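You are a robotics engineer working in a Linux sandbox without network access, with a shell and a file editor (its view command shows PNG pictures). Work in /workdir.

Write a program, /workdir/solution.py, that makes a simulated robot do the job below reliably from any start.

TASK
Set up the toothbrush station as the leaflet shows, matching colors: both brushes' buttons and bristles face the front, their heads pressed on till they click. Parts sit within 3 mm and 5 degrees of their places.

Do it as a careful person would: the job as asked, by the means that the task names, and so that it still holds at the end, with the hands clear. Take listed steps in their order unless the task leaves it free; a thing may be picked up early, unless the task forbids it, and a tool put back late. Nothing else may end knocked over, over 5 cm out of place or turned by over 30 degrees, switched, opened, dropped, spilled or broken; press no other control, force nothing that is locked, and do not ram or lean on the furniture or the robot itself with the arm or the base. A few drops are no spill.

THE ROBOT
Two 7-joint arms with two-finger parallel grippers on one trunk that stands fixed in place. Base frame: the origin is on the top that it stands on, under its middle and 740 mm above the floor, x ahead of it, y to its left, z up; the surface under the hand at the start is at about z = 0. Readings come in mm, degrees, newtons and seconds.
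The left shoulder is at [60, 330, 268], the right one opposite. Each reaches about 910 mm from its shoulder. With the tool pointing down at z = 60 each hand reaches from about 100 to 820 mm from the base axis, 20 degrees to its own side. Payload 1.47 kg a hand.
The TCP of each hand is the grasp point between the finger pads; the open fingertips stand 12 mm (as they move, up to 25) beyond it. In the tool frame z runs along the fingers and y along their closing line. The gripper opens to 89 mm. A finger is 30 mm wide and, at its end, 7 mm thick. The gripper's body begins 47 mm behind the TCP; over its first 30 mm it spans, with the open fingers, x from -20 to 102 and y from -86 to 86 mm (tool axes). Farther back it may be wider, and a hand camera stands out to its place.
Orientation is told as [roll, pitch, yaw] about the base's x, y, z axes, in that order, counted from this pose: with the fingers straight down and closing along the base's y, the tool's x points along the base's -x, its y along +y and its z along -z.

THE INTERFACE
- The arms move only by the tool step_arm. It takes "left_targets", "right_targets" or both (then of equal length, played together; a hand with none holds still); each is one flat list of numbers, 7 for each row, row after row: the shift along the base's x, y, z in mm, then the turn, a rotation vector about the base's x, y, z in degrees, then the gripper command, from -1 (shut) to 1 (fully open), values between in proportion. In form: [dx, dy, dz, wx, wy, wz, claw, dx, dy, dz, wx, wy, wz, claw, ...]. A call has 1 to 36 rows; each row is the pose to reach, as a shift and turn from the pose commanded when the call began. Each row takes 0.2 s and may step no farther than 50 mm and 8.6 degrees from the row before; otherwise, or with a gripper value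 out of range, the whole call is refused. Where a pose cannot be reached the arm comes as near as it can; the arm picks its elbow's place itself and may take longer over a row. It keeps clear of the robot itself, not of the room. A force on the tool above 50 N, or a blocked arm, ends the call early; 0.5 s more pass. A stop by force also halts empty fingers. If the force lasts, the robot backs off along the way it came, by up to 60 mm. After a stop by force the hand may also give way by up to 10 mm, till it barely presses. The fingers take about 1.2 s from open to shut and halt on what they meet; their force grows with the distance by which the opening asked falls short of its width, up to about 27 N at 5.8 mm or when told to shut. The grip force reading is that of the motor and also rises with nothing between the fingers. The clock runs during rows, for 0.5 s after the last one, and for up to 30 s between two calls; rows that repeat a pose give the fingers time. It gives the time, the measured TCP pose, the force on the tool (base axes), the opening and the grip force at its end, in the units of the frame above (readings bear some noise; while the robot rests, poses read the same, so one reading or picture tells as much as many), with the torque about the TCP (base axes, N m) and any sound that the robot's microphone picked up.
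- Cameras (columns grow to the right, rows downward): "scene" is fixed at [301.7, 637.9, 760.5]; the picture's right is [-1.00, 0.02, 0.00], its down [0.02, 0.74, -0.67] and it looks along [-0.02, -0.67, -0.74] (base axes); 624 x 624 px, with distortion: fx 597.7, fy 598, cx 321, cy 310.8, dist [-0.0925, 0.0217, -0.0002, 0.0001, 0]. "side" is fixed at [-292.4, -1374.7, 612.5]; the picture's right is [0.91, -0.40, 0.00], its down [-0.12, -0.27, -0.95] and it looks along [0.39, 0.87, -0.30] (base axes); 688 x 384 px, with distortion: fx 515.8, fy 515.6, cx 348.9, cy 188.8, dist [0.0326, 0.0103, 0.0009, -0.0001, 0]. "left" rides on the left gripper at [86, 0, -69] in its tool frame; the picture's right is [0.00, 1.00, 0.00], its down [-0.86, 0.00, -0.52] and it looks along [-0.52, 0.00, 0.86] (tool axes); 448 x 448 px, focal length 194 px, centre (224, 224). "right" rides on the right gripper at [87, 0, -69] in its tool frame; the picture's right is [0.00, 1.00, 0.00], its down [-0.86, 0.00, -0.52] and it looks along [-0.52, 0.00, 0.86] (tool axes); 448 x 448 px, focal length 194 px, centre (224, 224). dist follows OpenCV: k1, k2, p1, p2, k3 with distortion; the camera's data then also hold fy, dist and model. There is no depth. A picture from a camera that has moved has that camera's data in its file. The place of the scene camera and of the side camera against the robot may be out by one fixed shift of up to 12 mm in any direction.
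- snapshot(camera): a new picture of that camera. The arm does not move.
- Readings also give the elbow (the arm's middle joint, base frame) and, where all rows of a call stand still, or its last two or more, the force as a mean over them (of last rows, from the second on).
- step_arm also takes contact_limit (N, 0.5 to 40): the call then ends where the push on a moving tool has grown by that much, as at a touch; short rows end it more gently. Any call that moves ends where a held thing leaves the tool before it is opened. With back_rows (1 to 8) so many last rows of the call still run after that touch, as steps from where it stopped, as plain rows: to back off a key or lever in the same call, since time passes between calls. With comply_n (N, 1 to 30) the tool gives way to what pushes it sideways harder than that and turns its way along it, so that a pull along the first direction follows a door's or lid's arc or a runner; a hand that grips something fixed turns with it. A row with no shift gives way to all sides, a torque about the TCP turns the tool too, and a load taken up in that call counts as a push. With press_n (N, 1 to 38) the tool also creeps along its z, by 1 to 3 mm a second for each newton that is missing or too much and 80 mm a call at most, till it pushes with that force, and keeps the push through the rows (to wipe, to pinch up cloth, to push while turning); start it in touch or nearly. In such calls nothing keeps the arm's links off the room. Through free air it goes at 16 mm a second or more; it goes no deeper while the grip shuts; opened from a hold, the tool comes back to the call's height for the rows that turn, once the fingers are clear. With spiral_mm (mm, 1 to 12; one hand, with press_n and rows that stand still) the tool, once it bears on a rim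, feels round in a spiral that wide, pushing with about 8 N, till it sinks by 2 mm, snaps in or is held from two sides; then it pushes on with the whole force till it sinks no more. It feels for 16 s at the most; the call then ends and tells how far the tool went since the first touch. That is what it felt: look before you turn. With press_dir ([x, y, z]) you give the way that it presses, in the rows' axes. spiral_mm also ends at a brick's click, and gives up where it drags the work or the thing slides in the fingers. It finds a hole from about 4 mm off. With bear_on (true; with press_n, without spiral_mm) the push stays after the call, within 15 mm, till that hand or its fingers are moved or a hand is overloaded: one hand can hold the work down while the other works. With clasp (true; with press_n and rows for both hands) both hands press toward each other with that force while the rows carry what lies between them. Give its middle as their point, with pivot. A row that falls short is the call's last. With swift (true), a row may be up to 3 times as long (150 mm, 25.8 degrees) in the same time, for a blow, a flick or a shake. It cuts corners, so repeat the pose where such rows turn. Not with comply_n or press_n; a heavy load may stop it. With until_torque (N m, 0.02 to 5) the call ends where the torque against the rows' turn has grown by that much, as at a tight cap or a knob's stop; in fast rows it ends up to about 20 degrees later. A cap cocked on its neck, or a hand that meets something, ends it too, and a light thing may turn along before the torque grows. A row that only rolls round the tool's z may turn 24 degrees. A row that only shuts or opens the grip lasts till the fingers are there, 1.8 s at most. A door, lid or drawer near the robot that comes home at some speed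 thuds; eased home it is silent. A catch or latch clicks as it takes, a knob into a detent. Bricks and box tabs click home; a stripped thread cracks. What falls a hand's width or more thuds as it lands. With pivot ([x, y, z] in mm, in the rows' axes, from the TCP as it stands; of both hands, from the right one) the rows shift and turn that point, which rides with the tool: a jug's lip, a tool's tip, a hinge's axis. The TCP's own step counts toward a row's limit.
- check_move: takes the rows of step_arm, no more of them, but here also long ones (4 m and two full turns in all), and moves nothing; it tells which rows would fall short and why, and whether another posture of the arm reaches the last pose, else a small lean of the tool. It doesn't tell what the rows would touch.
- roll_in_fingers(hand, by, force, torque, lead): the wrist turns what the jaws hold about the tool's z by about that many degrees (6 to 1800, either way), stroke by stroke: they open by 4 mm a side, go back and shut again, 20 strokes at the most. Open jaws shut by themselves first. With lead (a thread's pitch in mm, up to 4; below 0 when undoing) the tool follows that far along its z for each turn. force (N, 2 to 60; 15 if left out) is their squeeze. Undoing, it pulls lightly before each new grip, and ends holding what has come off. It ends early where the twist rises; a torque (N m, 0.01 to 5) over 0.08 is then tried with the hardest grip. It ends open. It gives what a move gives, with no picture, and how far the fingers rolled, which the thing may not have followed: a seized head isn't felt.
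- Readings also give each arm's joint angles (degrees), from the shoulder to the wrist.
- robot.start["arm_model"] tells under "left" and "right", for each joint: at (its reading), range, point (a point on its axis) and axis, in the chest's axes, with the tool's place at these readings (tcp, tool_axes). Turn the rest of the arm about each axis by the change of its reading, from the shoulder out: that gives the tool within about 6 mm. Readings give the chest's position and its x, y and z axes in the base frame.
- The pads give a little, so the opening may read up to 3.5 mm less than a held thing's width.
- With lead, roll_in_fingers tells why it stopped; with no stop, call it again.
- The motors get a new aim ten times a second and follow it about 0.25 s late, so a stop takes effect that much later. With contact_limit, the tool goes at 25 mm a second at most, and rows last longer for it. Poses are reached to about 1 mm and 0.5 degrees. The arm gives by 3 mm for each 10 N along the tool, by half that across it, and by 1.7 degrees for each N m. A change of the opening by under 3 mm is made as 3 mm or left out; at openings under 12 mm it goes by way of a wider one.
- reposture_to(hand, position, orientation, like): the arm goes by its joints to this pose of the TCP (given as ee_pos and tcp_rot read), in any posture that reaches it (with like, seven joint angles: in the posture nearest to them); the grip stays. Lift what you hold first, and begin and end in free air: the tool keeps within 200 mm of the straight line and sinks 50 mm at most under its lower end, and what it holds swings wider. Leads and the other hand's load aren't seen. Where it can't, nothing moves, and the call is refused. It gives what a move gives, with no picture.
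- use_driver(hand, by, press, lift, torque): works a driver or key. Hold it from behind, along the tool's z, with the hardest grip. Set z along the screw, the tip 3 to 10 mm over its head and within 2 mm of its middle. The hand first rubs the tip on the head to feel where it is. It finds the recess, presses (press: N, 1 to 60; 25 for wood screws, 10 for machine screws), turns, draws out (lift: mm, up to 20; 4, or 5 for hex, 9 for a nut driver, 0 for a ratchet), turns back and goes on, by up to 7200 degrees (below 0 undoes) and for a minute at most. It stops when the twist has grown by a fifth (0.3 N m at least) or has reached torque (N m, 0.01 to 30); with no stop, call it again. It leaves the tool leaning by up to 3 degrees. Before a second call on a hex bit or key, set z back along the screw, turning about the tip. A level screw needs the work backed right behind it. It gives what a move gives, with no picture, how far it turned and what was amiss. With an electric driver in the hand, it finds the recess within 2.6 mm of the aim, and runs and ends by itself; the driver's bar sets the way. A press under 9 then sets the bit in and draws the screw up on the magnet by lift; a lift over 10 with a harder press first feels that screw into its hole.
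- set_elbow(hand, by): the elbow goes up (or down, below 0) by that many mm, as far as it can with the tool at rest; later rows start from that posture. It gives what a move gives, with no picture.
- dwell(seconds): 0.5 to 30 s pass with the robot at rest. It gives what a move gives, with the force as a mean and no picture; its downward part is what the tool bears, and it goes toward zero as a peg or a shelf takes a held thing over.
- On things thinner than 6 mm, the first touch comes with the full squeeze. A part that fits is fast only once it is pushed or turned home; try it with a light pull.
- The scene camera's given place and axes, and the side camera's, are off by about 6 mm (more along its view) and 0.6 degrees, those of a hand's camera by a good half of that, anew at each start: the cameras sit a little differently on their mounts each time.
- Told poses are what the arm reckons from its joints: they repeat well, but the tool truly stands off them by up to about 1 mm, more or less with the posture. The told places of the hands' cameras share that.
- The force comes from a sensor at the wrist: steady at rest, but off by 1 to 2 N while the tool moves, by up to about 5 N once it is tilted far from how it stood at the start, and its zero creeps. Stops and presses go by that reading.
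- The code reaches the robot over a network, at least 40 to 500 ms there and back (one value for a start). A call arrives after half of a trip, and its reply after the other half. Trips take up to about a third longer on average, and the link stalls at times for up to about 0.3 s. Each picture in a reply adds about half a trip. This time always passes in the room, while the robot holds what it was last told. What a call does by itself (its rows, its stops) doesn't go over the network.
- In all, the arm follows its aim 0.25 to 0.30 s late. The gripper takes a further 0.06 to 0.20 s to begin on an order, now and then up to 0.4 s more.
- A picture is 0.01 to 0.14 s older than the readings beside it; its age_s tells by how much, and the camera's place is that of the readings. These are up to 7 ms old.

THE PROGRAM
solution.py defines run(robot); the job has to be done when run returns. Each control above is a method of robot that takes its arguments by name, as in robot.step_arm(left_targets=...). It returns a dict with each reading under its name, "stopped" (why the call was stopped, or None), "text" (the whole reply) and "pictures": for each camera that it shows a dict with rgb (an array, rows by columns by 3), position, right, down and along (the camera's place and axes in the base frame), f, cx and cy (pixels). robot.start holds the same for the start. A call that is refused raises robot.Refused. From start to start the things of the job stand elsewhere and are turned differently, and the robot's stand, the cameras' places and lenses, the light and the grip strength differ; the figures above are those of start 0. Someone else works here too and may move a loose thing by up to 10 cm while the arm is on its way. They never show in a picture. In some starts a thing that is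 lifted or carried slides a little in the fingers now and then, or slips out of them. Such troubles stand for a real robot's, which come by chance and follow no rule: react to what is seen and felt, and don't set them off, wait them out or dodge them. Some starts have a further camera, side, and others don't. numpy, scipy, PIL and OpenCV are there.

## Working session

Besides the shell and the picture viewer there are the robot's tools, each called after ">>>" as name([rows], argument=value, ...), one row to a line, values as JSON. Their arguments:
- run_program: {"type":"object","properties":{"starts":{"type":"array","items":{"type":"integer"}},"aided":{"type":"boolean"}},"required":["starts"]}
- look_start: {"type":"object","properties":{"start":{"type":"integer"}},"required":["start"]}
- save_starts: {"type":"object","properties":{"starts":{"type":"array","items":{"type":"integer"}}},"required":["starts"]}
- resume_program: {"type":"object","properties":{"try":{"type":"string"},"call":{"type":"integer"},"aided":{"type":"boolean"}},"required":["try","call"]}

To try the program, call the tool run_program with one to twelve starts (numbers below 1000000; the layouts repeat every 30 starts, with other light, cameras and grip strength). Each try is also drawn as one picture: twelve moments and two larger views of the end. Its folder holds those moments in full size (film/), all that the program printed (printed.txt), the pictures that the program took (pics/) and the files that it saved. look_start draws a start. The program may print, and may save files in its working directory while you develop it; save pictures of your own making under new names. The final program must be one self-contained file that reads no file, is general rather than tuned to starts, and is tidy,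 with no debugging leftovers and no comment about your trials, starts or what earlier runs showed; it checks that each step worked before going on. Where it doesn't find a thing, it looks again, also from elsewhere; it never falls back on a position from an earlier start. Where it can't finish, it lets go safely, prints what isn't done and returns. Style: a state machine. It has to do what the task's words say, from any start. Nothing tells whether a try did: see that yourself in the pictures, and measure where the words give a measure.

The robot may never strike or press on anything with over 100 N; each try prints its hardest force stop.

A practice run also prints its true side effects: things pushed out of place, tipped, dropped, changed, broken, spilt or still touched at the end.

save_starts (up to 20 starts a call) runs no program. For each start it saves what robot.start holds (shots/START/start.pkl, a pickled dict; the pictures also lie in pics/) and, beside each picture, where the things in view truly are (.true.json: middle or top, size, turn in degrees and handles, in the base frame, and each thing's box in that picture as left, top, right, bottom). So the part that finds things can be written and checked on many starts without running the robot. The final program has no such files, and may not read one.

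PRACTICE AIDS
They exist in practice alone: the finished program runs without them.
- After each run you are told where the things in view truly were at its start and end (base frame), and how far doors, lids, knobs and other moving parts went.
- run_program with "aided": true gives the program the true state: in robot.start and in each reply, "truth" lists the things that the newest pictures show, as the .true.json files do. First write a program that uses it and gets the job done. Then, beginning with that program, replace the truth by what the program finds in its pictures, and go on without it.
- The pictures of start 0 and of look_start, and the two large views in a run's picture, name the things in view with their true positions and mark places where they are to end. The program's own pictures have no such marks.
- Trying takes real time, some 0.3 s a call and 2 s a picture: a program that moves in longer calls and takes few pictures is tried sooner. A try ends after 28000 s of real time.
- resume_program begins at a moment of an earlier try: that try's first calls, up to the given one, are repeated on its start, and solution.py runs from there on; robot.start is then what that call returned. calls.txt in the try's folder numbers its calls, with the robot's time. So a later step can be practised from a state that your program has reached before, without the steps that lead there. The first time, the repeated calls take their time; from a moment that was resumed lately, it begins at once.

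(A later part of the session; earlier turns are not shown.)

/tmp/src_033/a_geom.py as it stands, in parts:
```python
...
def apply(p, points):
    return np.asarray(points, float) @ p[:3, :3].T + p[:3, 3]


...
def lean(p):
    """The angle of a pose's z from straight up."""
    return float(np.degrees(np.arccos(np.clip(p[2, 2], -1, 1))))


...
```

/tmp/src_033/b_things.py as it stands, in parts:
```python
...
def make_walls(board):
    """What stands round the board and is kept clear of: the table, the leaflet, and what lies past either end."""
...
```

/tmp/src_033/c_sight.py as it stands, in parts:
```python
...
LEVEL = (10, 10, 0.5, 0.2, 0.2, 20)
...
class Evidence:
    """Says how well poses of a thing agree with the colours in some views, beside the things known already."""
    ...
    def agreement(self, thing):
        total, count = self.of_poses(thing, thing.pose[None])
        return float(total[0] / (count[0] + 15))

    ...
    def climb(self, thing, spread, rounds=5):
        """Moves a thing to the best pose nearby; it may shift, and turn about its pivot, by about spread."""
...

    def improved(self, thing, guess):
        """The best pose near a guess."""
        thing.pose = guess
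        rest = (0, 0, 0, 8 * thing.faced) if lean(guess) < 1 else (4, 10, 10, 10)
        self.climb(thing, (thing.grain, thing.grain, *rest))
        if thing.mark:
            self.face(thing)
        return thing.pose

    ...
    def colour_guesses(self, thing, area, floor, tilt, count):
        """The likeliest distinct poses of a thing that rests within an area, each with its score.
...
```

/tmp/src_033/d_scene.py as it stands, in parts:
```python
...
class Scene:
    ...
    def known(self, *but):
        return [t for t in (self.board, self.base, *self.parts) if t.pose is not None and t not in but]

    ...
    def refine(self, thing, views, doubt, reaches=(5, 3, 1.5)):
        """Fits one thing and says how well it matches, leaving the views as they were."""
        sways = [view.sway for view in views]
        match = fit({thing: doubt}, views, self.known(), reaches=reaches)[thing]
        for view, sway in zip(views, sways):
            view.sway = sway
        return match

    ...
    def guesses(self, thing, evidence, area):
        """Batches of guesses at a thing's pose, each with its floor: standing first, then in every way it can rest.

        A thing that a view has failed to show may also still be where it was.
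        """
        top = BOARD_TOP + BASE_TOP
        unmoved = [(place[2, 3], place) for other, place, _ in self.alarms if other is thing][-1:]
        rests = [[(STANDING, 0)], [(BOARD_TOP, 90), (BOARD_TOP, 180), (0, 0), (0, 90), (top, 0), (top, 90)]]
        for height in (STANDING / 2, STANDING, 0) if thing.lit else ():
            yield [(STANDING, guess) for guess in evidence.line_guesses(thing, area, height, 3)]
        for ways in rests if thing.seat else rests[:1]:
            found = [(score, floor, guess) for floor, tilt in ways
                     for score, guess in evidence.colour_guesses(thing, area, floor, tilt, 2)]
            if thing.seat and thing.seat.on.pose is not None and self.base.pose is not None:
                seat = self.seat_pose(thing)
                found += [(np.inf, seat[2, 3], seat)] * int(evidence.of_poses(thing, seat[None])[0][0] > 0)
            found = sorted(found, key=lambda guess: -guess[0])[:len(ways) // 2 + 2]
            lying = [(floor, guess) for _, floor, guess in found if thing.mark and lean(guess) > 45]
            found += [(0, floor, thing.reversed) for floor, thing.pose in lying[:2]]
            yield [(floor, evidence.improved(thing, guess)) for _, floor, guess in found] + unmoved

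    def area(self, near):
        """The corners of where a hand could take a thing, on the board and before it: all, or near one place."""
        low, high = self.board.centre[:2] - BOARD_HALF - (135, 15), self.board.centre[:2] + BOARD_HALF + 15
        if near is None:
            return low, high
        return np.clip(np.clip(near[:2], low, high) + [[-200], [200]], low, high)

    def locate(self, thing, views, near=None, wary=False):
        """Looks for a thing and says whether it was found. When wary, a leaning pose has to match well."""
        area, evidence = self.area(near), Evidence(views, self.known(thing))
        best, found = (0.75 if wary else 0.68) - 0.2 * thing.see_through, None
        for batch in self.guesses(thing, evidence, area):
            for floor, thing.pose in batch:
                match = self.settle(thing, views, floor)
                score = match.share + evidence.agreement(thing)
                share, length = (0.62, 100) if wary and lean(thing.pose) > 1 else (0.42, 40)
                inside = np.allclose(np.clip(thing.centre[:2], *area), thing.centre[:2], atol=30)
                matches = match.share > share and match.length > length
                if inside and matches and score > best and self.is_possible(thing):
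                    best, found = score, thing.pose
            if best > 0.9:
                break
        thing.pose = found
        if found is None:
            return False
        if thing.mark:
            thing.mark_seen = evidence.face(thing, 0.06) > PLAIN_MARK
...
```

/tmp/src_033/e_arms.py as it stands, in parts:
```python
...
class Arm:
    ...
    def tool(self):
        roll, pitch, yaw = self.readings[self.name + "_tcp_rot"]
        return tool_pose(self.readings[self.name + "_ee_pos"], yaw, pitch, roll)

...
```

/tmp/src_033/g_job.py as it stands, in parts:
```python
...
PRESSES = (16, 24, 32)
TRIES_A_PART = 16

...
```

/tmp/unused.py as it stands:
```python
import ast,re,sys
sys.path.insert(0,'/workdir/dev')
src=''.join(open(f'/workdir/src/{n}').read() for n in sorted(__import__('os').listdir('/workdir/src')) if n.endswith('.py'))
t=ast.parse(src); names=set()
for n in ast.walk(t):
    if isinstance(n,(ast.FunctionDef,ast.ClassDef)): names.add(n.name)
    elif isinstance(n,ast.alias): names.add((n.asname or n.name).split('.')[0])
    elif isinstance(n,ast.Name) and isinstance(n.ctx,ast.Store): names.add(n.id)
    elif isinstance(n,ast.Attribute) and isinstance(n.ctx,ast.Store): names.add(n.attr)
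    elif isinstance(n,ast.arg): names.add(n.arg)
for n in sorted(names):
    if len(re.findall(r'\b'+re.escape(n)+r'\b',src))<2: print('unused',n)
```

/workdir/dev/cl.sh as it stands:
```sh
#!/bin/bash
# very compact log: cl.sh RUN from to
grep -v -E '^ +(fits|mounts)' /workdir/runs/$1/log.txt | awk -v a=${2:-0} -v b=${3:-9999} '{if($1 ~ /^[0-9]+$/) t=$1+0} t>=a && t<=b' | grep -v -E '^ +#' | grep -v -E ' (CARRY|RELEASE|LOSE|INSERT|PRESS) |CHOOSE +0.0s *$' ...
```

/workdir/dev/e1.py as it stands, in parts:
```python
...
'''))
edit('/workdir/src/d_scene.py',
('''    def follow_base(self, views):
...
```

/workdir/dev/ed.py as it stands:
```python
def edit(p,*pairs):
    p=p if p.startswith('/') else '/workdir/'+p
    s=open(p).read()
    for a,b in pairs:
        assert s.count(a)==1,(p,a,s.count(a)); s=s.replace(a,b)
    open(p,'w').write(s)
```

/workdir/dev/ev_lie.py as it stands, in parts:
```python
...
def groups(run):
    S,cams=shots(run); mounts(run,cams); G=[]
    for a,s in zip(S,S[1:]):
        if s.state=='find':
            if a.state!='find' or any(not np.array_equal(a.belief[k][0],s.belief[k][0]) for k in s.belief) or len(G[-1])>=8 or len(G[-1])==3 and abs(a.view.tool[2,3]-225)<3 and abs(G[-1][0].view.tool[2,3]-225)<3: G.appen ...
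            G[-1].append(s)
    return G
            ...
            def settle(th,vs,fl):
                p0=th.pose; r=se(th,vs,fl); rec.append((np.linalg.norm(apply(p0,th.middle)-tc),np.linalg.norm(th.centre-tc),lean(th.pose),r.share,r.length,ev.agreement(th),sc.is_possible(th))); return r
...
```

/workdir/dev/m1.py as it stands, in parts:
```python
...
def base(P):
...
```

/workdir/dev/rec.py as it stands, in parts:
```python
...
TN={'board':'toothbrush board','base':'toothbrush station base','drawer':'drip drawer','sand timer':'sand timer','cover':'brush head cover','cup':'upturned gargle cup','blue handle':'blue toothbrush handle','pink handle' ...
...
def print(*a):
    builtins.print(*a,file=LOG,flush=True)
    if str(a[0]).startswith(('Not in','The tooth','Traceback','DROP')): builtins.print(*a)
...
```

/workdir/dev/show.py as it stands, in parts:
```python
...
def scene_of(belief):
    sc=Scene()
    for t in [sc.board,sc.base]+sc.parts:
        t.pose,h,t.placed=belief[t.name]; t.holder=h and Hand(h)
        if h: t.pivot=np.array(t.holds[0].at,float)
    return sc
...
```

```bash
cd /workdir/dev; export OMP_NUM_THREADS=1; cat > p.py <<'E'
from ed import edit
edit('src/d_scene.py',
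("""if thing.mark and lean(guess) > 45]""","""if (thing.mark or thing.see_through) and lean(guess) > 45]"""),
("""                matches = match.share > share and match.length > length
""","""                faint = thing.see_through and match.length > 400
                matches = match.share > share * (0.75 if faint else 1) and match.length > length
"""),
('''"""Looks for a thing and says whether it was found. When wary, a leaning pose has to match well."""''',
'''"""Looks for a thing and says whether it was found.

        When wary, a leaning pose has to match well. Less is asked of the faint outline of a clear thing.
        """'''))
E
python p.py; cd ..; python dev/build.py; cd dev; python ev_lie.py 034_start214 034_start218 025_start43 026_start68 2>&1 | grep cover
cat > p.py <<'E'
from ev_lie import *
import glob
for run in sys.argv[1:]:
  try: G=groups(run)
  except Exception as e: print(run,'x',e); continue
  seen=set()
  for g in G:
    s=g[-1]
    if len(s.belief)<12: continue
    sc=scene_of(s.belief); sc.walls=make_walls(sc.board); views=[x.view for x in g]; c=np.mean([x.tool[:3,3] for x in views],0)
    key=(*np.round(c/40),len(g))
    if key in seen or sc.base.pose is None: continue
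    seen.add(key)
    t=next(p for p in sc.parts if p.name=='cover'); tr=s.truth[TN['cover']]; tc=np.array(tr['centre'])
    if t.holder: continue
    t.pose=None; t.placed=False
    ok=sc.locate(t,views,c if len(g)<4 else None,False)
    if ok:
        m=sc.refine(t,views,LEVEL,(1.5,))
    print(run,s.n,len(g),'off %.0f'%np.linalg.norm((tc-c)[:2]),'FOUND err %.0f lean %.0f/%s share %.2f/%.0f'%(np.linalg.norm(t.centre-tc),lean(t.pose),tr.get('tilt',0),*m) if ok else 'miss',flush=True)
E
(python p.py $(ls ../runs | grep -E "^(025|026|034)") > /tmp/o1.txt 2>&1 &) ; python p.py $(ls ../runs | grep -E "^(027|028|029|032|033)") > /tmp/o2.txt 2>&1; sleep 45; cat /tmp/o1.txt /tmp/o2.txt | awk '/FOUND/{ if ($8>6) print; else n++} /miss/{m++; if ($5<170) print} END{print n" good", m" miss"}'
```

```text
2204 lines
start214 #123 3 cover [ 338. -343.   39.] 90 in miss | near 1.5 lean 86 0.35/571 0.20 True 0.9s
start214 #156 8 cover [ 338. -343.   39.] 90 in miss | near 15.1 lean 118 0.23/612 0.21 False 1.8s
start214 #353 3 cover [ 337. -342.   38.] 90 in miss | near 5.0 lean 98 0.40/515 0.29 False 1.0s
start218 #149 3 cover [ 483. -113.   52.] 70 in FOUND [-0.5 -0.1  1.2] lean 70 | near 1.3 lean 70 0.48/910 0.32 True 0.9s
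start218 #182 8 cover [ 483. -113.   52.] 70 in FOUND [-0.9  0.2  0.5] lean 70 | near 1.1 lean 70 0.53/1580 0.23 True 1.9s
029_start165 182 3 off 120 miss
032_start165 145 3 off 12 miss
40 good 42 miss
```

```bash
cd /workdir/dev; export OMP_NUM_THREADS=1; cat > p.py <<'E'
from ev_lie import *
for run,ns in (('034_start214',(123,156,353)),('034_start218',(149,182))):
 for g in groups(run):
    s=g[-1]
    if s.n not in ns: continue
    sc=scene_of(s.belief); sc.walls=make_walls(sc.board); views=[x.view for x in g]
    t=next(p for p in sc.parts if p.name=='cover'); tr=s.truth[TN['cover']]; tc=np.array(tr['centre'])
    ev=Evidence(views,sc.known(t)); area=sc.area(np.mean([x.tool[:3,3] for x in views],0) if len(g)<4 else None)
    d=lambda p:'%s %d %d'%((apply(p,t.middle)-tc).round(),lean(p),np.degrees(np.arctan2(p[1,2],p[0,2])))
    print(s.n)
    for fl in (8,0):
      for score,p in ev.colour_guesses(t,area,fl,90,3):
        t.pose=p
        for q in (p,t.reversed):
            t.pose=q; m=sc.settle(t,views,fl); a='%.2f %.2f'%(m.share,ev.agreement(t)); r=d(t.pose)
            t.pose=q; ev.climb(t,(8,8,0,0,0,10)); q2=t.pose; m=sc.settle(t,views,fl)
            print('   %d %.0f'%(fl,score),d(q),'->',r,a,' | level climb',d(q2),'->',d(t.pose),'%.2f %.2f'%(m.share,ev.agreement(t)))
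    t.pose=None
E
python p.py
```

```text
123
   8 297 [ 9. -4. -2.] 90 45 -> [  8.  -4. -11.] 87 42 0.18 0.13  | level climb [ 7. -4. -2.] 90 43 -> [  8.  -3. -11.] 84 38 0.22 0.13
   8 297 [ 9. -4. -2.] 90 -135 -> [ 0. -1. -1.] 89 -145 0.39 0.14  | level climb [-11.  -4.  -2.] 90 -155 -> [1. 1. 1.] 94 -143 0.34 0.12
   8 268 [-2. 22. -2.] 90 0 -> [  4.  18. -12.] 74 4 0.12 -0.02  | level climb [ 1. 11. -2.] 90 11 -> [11.  8. -3.] 73 30 0.18 0.03
   8 268 [-2. 22. -2.] 90 180 -> [-3. 16. -3.] 99 -166 0.10 -0.05  | level climb [-9.  3. -2.] 90 -151 -> [ 0. -1. -1.] 89 -145 0.38 0.15
   8 260 [ 18. -14.  -2.] 90 75 -> [ 23. -12.  -2.] 89 72 0.18 -0.02  | level climb [10. -4. -2.] 90 45 -> [  8.  -4. -11.] 87 42 0.18 0.12
   8 260 [ 18. -14.  -2.] 90 -105 -> [ 15. -25.  -1.] 92 -107 0.15 -0.01  | level climb [ 2. -7. -2.] 90 -117 -> [ 1. -8. -5.] 79 -130 0.14 0.06
   0 309 [  9.  -4. -10.] 90 45 -> [  7.  -2. -12.] 85 38 0.22 0.12  | level climb [ 10.  -7. -10.] 90 43 -> [  8.  -3. -12.] 85 38 0.22 0.14
   0 309 [  9.  -4. -10.] 90 -135 -> [ 0. -1. -1.] 89 -145 0.39 0.13  | level climb [-11.  -6. -10.] 90 -153 -> [-1. -4. -5.] 95 -142 0.32 0.21
   0 269 [ -2.  22. -10.] 90 0 -> [  4.  18. -14.] 71 4 0.13 -0.02  | level climb [  2.   8. -10.] 90 10 -> [11.  8. -5.] 72 28 0.19 0.04
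   0 269 [ -2.  22. -10.] 90 180 -> [-3. 25. -8.] 103 -177 0.08 -0.17  | level climb [-10.   3. -10.] 90 -154 -> [ 0. -1. -1.] 89 -145 0.38 0.15
   0 264 [ 18. -14. -10.] 90 75 -> [ 20. -11.  -7.] 85 69 0.16 -0.00  | level climb [ 11.  -8. -10.] 90 46 -> [10. -5. -9.] 90 48 0.17 0.12
   0 264 [ 18. -14. -10.] 90 -105 -> [ 15. -23. -11.] 99 -109 0.15 0.01  | level climb [  4. -13. -10.] 90 -122 -> [  3.  -7. -11.] 107 -134 0.32 0.21
156
   8 329 [18. -6. -2.] 90 59 -> [17. -4. -2.] 90 58 0.18 0.00  | level climb [15. -5. -2.] 90 54 -> [14.  0. -1.] 88 52 0.21 0.04
   8 329 [18. -6. -2.] 90 -120 -> [ 13. -11.  -1.] 89 -121 0.19 -0.05  | level climb [ 2.  2. -2.] 90 -154 -> [ 0.  0. -1.] 90 -144 0.41 0.19
   8 295 [-4. 17. -2.] 90 14 -> [ 4. 11.  2.] 97 14 0.14 0.04  | level climb [ 3.  7. -2.] 90 23 -> [10.  5. -3.] 83 40 0.22 0.04
   8 295 [-4. 17. -2.] 90 -165 -> [1. 2. 2.] 97 -141 0.32 0.16  | level climb [ 1.  3. -2.] 90 -155 -> [ 0.  0. -1.] 90 -144 0.41 0.19
   8 290 [29. -8. -2.] 90 90 -> [31. -3. -1.] 91 98 0.20 -0.09  | level climb [16. -7. -2.] 90 57 -> [16. -3. -1.] 91 56 0.19 0.00
   8 290 [29. -8. -2.] 90 -90 -> [ 31. -20.  -8.] 103 -85 0.22 -0.17  | level climb [ 4. -6. -2.] 90 -120 -> [ 3. -3.  2.] 91 -128 0.20 0.06
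   0 330 [ 18. -10. -10.] 90 59 -> [16. -4. -2.] 90 58 0.19 0.00  | level climb [ 19. -11. -10.] 90 56 -> [16. -4. -1.] 91 57 0.18 0.00
   0 330 [ 18. -10. -10.] 90 -120 -> [ 12. -12.  -1.] 88 -121 0.19 -0.04  | level climb [  6.  -2. -10.] 90 -150 -> [ 0. -0. -1.] 90 -144 0.41 0.19
   0 303 [ -0.  13. -10.] 90 14 -> [  5.   9. -18.] 75 19 0.13 0.01  | level climb [  3.   1. -10.] 90 23 -> [ 7. -4. -7.] 94 22 0.15 0.02
   0 303 [ -0.  13. -10.] 90 -165 -> [-1.  5. -5.] 97 -153 0.22 0.13  | level climb [  6.  -1. -10.] 90 -151 -> [ 1. -0. -1.] 90 -144 0.41 0.19
   0 302 [ 29. -16. -10.] 90 90 -> [ 31. -15. -13.] 87 89 0.17 -0.03  | level climb [ 21. -13. -10.] 90 56 -> [18. -6. -1.] 88 61 0.20 0.05
   0 302 [ 29. -16. -10.] 90 -90 -> [ 31. -23. -12.] 99 -85 0.23 -0.16  | level climb [  7.  -8. -10.] 90 -121 -> [ 4. -2.  2.] 92 -129 0.22 0.06
353
   8 267 [ 2. -3. -1.] 90 45 -> [ 7. -3. -8.] 86 38 0.22 0.21  | level climb [11. -4. -1.] 90 40 -> [12.  4. -3.] 84 39 0.28 0.19
   8 267 [ 2. -3. -1.] 90 -135 -> [ 0. -0.  3.] 97 -139 0.40 0.27  | level climb [-7.  0. -1.] 90 -157 -> [ 0. -1.  0.] 88 -145 0.45 0.28
   8 243 [ 29. -10.  -1.] 90 90 -> [33. -7.  2.] 96 94 0.22 -0.01  | level climb [ 20. -10.  -1.] 90 65 -> [ 20. -11.  -6.] 86 68 0.20 0.10
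   8 243 [ 29. -10.  -1.] 90 -90 -> [ 38. -19.   1.] 93 -76 0.24 -0.08  | level climb [12. -2. -1.] 90 -121 -> [-0.  1.  3.] 98 -139 0.35 0.24
   8 238 [47. -3. -1.] 90 135 -> [42. -6. -8.] 91 122 0.18 -0.04  | level climb [29. -7. -1.] 90 160 -> [ 23. -12.  -9.] 97 166 0.10 0.06
   8 238 [47. -3. -1.] 90 -45 -> [ 44. -10.  -3.] 74 -53 0.24 -0.00  | level climb [52. -8. -1.] 90 -19 -> [ 41. -10.   7.] 104 -53 0.21 -0.02
   0 274 [ 6. -3. -9.] 90 45 -> [  8.  -4. -11.] 91 34 0.27 0.18  | level climb [11. -7. -9.] 90 40 -> [  8.  -4. -11.] 91 34 0.27 0.18
   0 274 [ 6. -3. -9.] 90 -135 -> [ 1. -1.  2.] 96 -140 0.43 0.28  | level climb [-0. -8. -9.] 90 -148 -> [ 0. -2. -1.] 88 -145 0.45 0.28
   0 245 [ 33. -14.  -9.] 90 90 -> [ 32. -14. -11.] 80 96 0.20 0.01  | level climb [ 23. -15.  -9.] 90 62 -> [ 20. -13.  -9.] 86 67 0.19 0.10
   0 245 [ 33. -14.  -9.] 90 -90 -> [ 38. -25.  -9.] 89 -76 0.28 -0.07  | level climb [14. -8. -9.] 90 -107 -> [ 11. -19. -11.] 97 -109 0.19 -0.00
   0 238 [-5. 24. -9.] 90 0 -> [  4.  17. -11.] 83 0 0.11 0.10  | level climb [ 2. 10. -9.] 90 10 -> [10.  6. -7.] 88 19 0.15 0.12
   0 238 [-5. 24. -9.] 90 180 -> [ -3.  14. -11.] 89 -178 0.09 -0.06  | level climb [10.  5. -9.] 90 -151 -> [ 0. -0.  3.] 97 -139 0.39 0.24
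149
   8 242 [ 28. -17. -15.] 90 150 -> [ 29. -15.  -3.] 88 150 0.06 -0.03  | level climb [ 16.  -5. -15.] 90 160 -> [ 3.  1. -7.] 72 172 0.33 0.33
   8 242 [ 28. -17. -15.] 90 -30 -> [ 20. -10.  -8.] 95 -19 0.12 0.17  | level climb [  4.   1. -15.] 90 -13 -> [ 3.  1. -8.] 102 -8 0.20 0.31
   8 236 [-24. -25. -15.] 90 45 -> [-26. -24. -13.] 78 41 0.06 -0.00  | level climb [ -4. -11. -15.] 90 39 -> [ -5. -13. -10.] 96 42 0.06 0.11
   8 236 [-24. -25. -15.] 90 -135 -> [-24. -26. -10.] 99 -133 0.09 0.18  | level climb [-17. -11. -15.] 90 -153 -> [-21. -10.  -9.] 91 -161 0.09 0.24
   8 236 [ 32.  12. -15.] 90 -165 -> [32.  8. -9.] 92 -162 0.07 -0.10  | level climb [ 18.   5. -15.] 90 177 -> [ 9.  4. -4.] 84 175 0.17 0.29
   8 236 [ 32.  12. -15.] 90 14 -> [ 32.  10. -10.] 93 12 0.11 0.20  | level climb [  4.   2. -15.] 90 -10 -> [ 5. -0. -5.] 107 -6 0.28 0.25
   0 240 [-31.   2. -23.] 90 0 -> [-27.   5. -13.] 87 -8 0.12 0.10  | level climb [ -3.   5. -23.] 90 -9 -> [ 4.  0. -6.] 105 -7 0.25 0.25
   0 240 [-31.   2. -23.] 90 180 -> [-28.   3. -12.] 89 176 0.16 0.20  | level climb [-17.   3. -23.] 90 -176 -> [-17.   5. -12.] 94 169 0.21 0.31
   0 237 [-20. -25. -23.] 90 45 -> [-23. -25. -26.] 80 43 0.07 -0.00  | level climb [  3.  -9. -23.] 90 36 -> [  7. -10. -20.] 95 34 0.07 0.17
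   0 237 [-20. -25. -23.] 90 -135 -> [-23. -24. -15.] 101 -138 0.08 0.18  | level climb [-19.  -4. -23.] 90 -152 -> [-15.  -0. -28.] 92 -156 0.12 0.31
   0 235 [-20.  21. -23.] 90 -45 -> [-15.  16. -25.] 89 -40 0.08 0.08  | level climb [  1.   3. -23.] 90 -12 -> [  1.   2. -12.] 94 -10 0.20 0.34
   0 235 [-20.  21. -23.] 90 134 -> [-21.  21. -25.] 81 142 0.10 0.28  | level climb [-17.  19. -23.] 90 133 -> [-15.  17. -28.] 89 143 0.09 0.38
182
   8 414 [ 24. -10. -15.] 90 165 -> [ 17.  -3. -14.] 92 173 0.12 0.12  | level climb [ 17.  -7. -15.] 90 168 -> [ 12.  -2. -13.] 88 172 0.11 0.11
   8 414 [ 24. -10. -15.] 90 -15 -> [ 17.  -2. -13.] 93 -4 0.26 0.06  | level climb [  1.  -6. -15.] 90 -18 -> [ -0.  -1. -14.] 92 -5 0.15 0.11
   8 374 [ 21.  23. -15.] 90 -149 -> [ 13.  25. -15.] 90 -148 0.11 0.05  | level climb [ 16.  17. -15.] 90 -164 -> [ 13.  13. -11.] 92 -167 0.10 0.06
   8 374 [ 21.  23. -15.] 90 29 -> [ 16.  25. -12.] 95 32 0.11 -0.05  | level climb [  5.   9. -15.] 90 20 -> [  5.   8. -15.] 89 10 0.10 0.10
   8 356 [  7. -37. -15.] 90 119 -> [  7. -37. -12.] 95 122 0.06 -0.01  | level climb [  9. -33. -15.] 90 134 -> [  9. -33. -12.] 96 133 0.06 0.07
   8 356 [  7. -37. -15.] 90 -60 -> [  6. -33.  -8.] 102 -54 0.12 -0.02  | level climb [ -3. -16. -15.] 90 -42 -> [ -1. -17. -11.] 86 -42 0.09 0.11
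   0 408 [ 28. -14. -23.] 90 165 -> [ 18.  -7. -27.] 81 168 0.11 0.11  | level climb [ 20. -10. -23.] 90 167 -> [ 12.  -3. -23.] 77 173 0.19 0.13
   0 408 [ 28. -14. -23.] 90 -15 -> [ 26.  -4. -25.] 99 -4 0.22 0.08  | level climb [  6.  -5. -23.] 90 -19 -> [  8.  -2. -19.] 96 -8 0.12 0.10
   0 376 [ 19.  31. -23.] 90 -135 -> [ 17.  32. -22.] 87 -142 0.09 0.03  | level climb [ 14.  29. -23.] 90 -147 -> [  8.  31. -13.] 88 -147 0.11 0.06
   0 376 [ 19.  31. -23.] 90 44 -> [ 14.  29. -21.] 94 44 0.10 0.02  | level climb [  6.  13. -23.] 90 33 -> [  4.  18. -21.] 87 37 0.13 0.10
   0 360 [ 11. -37. -23.] 90 119 -> [  7. -41. -14.] 89 112 0.06 -0.10  | level climb [ 11. -33. -23.] 90 135 -> [  5. -28. -15.] 89 141 0.07 0.03
   0 360 [ 11. -37. -23.] 90 -60 -> [  8. -33. -17.] 82 -60 0.07 0.00  | level climb [  5. -18. -23.] 90 -45 -> [  3. -16. -21.] 91 -37 0.06 0.10
```

```bash
cd /workdir/dev; export OMP_NUM_THREADS=1; cp p.py /tmp/p_lvl.py; cat > p.py <<'E'
from ed import edit
edit('src/d_scene.py',
("""            yield [(floor, evidence.improved(thing, guess)) for _, floor, guess in found] + unmoved
""","""            yield [(floor, evidence.improved(thing, guess)) for _, floor, guess in found] + unmoved
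            if thing.see_through:
                yield [(floor, evidence.improved(thing, guess, (8, 8, 0, 0, 0, 10)))
                       for _, floor, guess in found if lean(guess) > 45]
"""),
("""        A thing that a view has failed to show may also still be where it was.
""","""        A thing that a view has failed to show may also still be where it was. Colours tell little of how a clear
        thing tips, so it is also tried lying level.
"""))
edit('src/c_sight.py',
("""    def improved(self, thing, guess):""","""    def improved(self, thing, guess, spread=None):"""),
("""self.climb(thing, (thing.grain, thing.grain, *rest))""","""self.climb(thing, spread or (thing.grain, thing.grain, *rest))"""))
E
python p.py; cd ..; python dev/build.py; cd dev; python ev_lie.py 034_start214 034_start218 025_start43 026_start68 v 2>&1 | grep -A14 "cover" | grep -v "^--" | grep -E "cover|share 0.[3-9]" | head -50;  awk 'length>120' ../src/*
```

```text
2208 lines
start214 #123 3 cover [ 338. -343.   39.] 90 in miss | near 1.5 lean 86 0.35/571 0.20 True 1.3s
      guess off 15 -> 1.5 lean 86 share 0.35/571 agree 0.20 True
      guess off 5 -> 1.1 lean 87 share 0.34/567 agree 0.19 True
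start214 #156 8 cover [ 338. -343.   39.] 90 in miss | near 0.7 lean 91 0.41/827 0.19 True 2.7s
start214 #353 3 cover [ 337. -342.   38.] 90 in miss | near 1.3 lean 89 0.45/530 0.28 True 1.3s
      guess off 15 -> 5.0 lean 98 share 0.40/515 agree 0.29 False
      guess off 11 -> 2.4 lean 96 share 0.42/524 agree 0.26 True
start218 #149 3 cover [ 483. -113.   52.] 70 in FOUND [-0.5 -0.1  1.2] lean 70 | near 1.3 lean 70 0.48/910 0.32 True 1.4s
      guess off 12 -> 1.3 lean 70 share 0.48/910 agree 0.32 True
      guess off 14 -> 1.4 lean 70 share 0.49/918 agree 0.30 True
      guess off 23 -> 8.5 lean 72 share 0.30/865 agree 0.32 True
start218 #182 8 cover [ 483. -113.   52.] 70 in FOUND [-0.9  0.2  0.5] lean 70 | near 1.1 lean 70 0.53/1580 0.23 True 3.2s
      guess off 12 -> 1.1 lean 70 share 0.53/1580 agree 0.23 True
      guess off 13 -> 1.0 lean 70 share 0.53/1579 agree 0.22 True
            lying = [(floor, guess) for _, floor, guess in found if (thing.mark or thing.see_through) and lean(guess) > 45]
```

```bash
cd /workdir/dev; export OMP_NUM_THREADS=1; cat > p.py <<'E'
from ed import edit
edit('src/d_scene.py',
("""            lying = [(floor, guess) for _, floor, guess in found if (thing.mark or thing.see_through) and lean(guess) > 45]
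            found += [(0, floor, thing.reversed) for floor, thing.pose in lying[:2]]
""","""            if thing.mark or thing.see_through:
                lying = [(floor, guess) for _, floor, guess in found if lean(guess) > 45]
                found += [(0, floor, thing.reversed) for floor, thing.pose in lying[:2]]
"""))
E
python p.py; cd ..; python dev/build.py; cd dev; bash cl.sh 034_start214 560 860 | cut -c1-170 | head -90
```

```text
2209 lines
560 VERIFY blue head err [0.3 1.2 0.4] yaw 0.2 lean 0.9/0 | off [-0. 1. 1. 0.2] placed True
560 CHOOSE pink head right hold z68 pick [ -0.1 0.1 -65.2 80.1 239. ] place [ 0.1 0.3 -90. 135.4 446.7] SEAT
566 APPROACH pink head err [ 0.6 0.6 -0.8] yaw -0.4 lean 0.3/0 
570 GRASP pink head err [-0. 0.8 -0.7] yaw -0.4 lean 0.2/0 
DROP pink head near [ 361.6 -183.8 270.8]
575 RECOVER 
 FORGET pink head
590 FIND 
 cover MISSING
 pink head err [-0.2 0.1 1.4] yaw 105.8 lean 91.5/91
590 CHOOSE pink head right hold z68 pick [ 26.8 -12.7 -313.6 328.2 227. ] place [ 30.1 8.1 -272.4 263.1 362.7] ASIDE
603 APPROACH pink head err [-1.6 -2.7 1.5] yaw 98.6 lean 91.5/91 
 FORGET pink head
610 GRASP pink head MISSING 
631 FIND 
 cover MISSING
 pink head err [-1. -0.7 1.4] yaw 111.9 lean 91.6/91
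631 CHOOSE pink head right hold z68 pick [ 40.9 -19.2 -135.8 141.2 205.3] place [ 45.4 11.4 -96. 90.5 392.7] ASIDE
642 APPROACH pink head err [-0.4 -1. 1.7] yaw 110.5 lean 91.6/91 
 FORGET pink head
652 GRASP pink head MISSING 
667 FIND 
 cover MISSING
 pink head err [-0.9 -0.6 0.8] yaw 109.8 lean 91.1/91
667 CHOOSE pink head right hold z0 pick [ -0. -0. -32.9 65.3 271.1] place [ -0. -0. -32.9 59.3 290.6] ASIDE
 FORGET pink head
692 NUDGE 
704 FIND 
 cover MISSING
 pink head err [-0.5 -0.1 1.8] yaw -99.5 lean 90.8/91
704 CHOOSE pink head right hold z68 pick [ -1.8 -1.9 -295.9 324. 324.9] place [ 0. -2.5 -270. 278.8 317.8] ASIDE
718 APPROACH pink head err [-0.6 -0.8 1.1] yaw -89.3 lean 90.9/91 
718 CHOOSE pink head right hold z68 pick [ 1.9 6.4 -295. 318.6 351.2] place [ 0. 6.6 -270. 277.9 359.8] ASIDE
726 APPROACH pink head err [-0.3 -0.9 0.8] yaw -101.0 lean 91.0/91 
729 GRASP pink head err [-1.3 0.1 -0.4] yaw 112.0 lean 91.0/91 
733 ALIGN pink head err [-0.9 -0.5 -1. ] yaw -83.5 lean 90.1/90 | in hand [-0.3 0.9 0.2] [ 0.3 -0.1 -0.2]
740 VERIFY pink head err [ 0.2 -0.3 0.1] yaw -93.1 lean 90.1/91 | off [-166.1 338.9 89.9 176.1] placed False
740 CHOOSE pink head right hold z68 pick [ -45.1 2.5 -268.1 298.9 410.1] place [-45. -0. -90. 120. 387.9] ASIDE
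747 APPROACH pink head err [ 0. -0.1 0.5] yaw -112.3 lean 90.1/91 
747 CHOOSE pink head right hold z68 pick [ -30.4 -14.5 -273.8 303.2 313. ] place [-52. -30. -60. 100.8 289.1] ASIDE
751 APPROACH pink head err [-0.1 0. 0.6] yaw -92.1 lean 90.1/91 
751 CHOOSE pink head right hold z68 pick [ -45.2 1.8 -267.2 298.2 407.1] place [-45. -0. -90. 120. 387.6] ASIDE
757 APPROACH pink head err [-0.2 0.4 0.8] yaw -86.0 lean 90.3/91 
757 CHOOSE pink head right hold z68 pick [ -45.6 7.3 -264.9 294.8 429.2] place [-45. -0. -90. 120.1 390.4] ASIDE
763 APPROACH pink head err [ 0.1 -0.4 0.7] yaw -109.6 lean 90.4/91 
763 CHOOSE pink head right hold z68 pick [ -30.5 -11.8 -273.2 301.8 323.6] place [-52. -30. -60. 100.7 289.9] ASIDE
767 APPROACH pink head err [-0.1 -0.1 0.7] yaw -88.9 lean 90.4/91 
767 CHOOSE pink head right hold z68 pick [ -45.5 4.8 -266. 296.4 419.2] place [-45. -0. -90. 120. 389.1] ASIDE
773 APPROACH pink head err [-0.1 -0.4 0.5] yaw -99.9 lean 90.4/91 
777 GRASP pink head err [-0.2 -0.6 1.7] yaw -114.4 lean 90.4/91 
786 ALIGN pink head err [ 0.2 1.4 -1.7] yaw -6.2 lean 2.6/1 | in hand [0.6 1.8 0.1] [-0.2 -2.6 0.1]
792 VERIFY pink head err [ 0.3 2.7 -0.2] yaw -7.5 lean 0.0/1 | off [-172.2 298. 0.2 3.5] placed False
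792 CHOOSE pink head right hold z68 pick [ -0. -0. -93.5 98.6 328. ] place [ -0.2 0.1 -90. 135.7 446.9] SEAT
797 APPROACH pink head err [0.9 1. 0.1] yaw -0.1 lean 0.2/1 
802 GRASP pink head err [0.5 1.2 0.3] yaw -0.1 lean 0.3/1 
808 ALIGN pink head err [-0.8 2.3 -0.1] yaw 0.2 lean 1.0/1 | in hand [ 0.3 -0.6 -0.2] [ 0.7 -0.1 -0.1]
819 VERIFY pink head err [-0.2 2. 0.1] yaw 0.2 lean 1.0/0 | off [0. 1.2 0.8 0.2] placed True
Not in place: cover
824 FINISH 
```

```bash
cd /workdir; export OMP_NUM_THREADS=1; sed -i 's/^TRIES_A_PART = 16/TRIES_A_PART = 24/' src/g_job.py; awk 'length>120' src/*; cat dev/build.py; python dev/build.py; cd dev; (timeout 500 python mock.py 3 2>&1 | tail -4) ; cd ..; python dev/build.py final; python /tmp/unused.py; python -m pyflakes solution.py 2>&1 | head; grep -n -i -E "truth|open\(|pickle|debug|trial|start [0-9]|print" solution.py
```

```text
import sys; from lib import *
src=source()
if sys.argv[1:]!=['final']: src+=open('/workdir/dev/rec.py').read()
if sys.argv[1:2]==['drop']: src+=open('/workdir/dev/drop.py').read()+'\nDROPS='+sys.argv[2]+'\n'
open('/workdir/solution.py','w').write(src); print(len(src.splitlines()),'lines')
2209 lines
  340 inspect    0.7s 
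The toothbrush station is set up.
  345 finish     0.0s 
START 3  0 ok [] sim 345 pics 52 calls 108 cpu 27 
2135 lines
python3.13: No module named pyflakes
1373:def fingerprint(tool):
1559:        keys = [(arm, fingerprint(tool)) for tool in (start, end)]
1588:                key = fingerprint(plan.end), plan.hold
2119:        print("Not in place: " + ", ".join(left) if left else "The toothbrush station is set up.")
```

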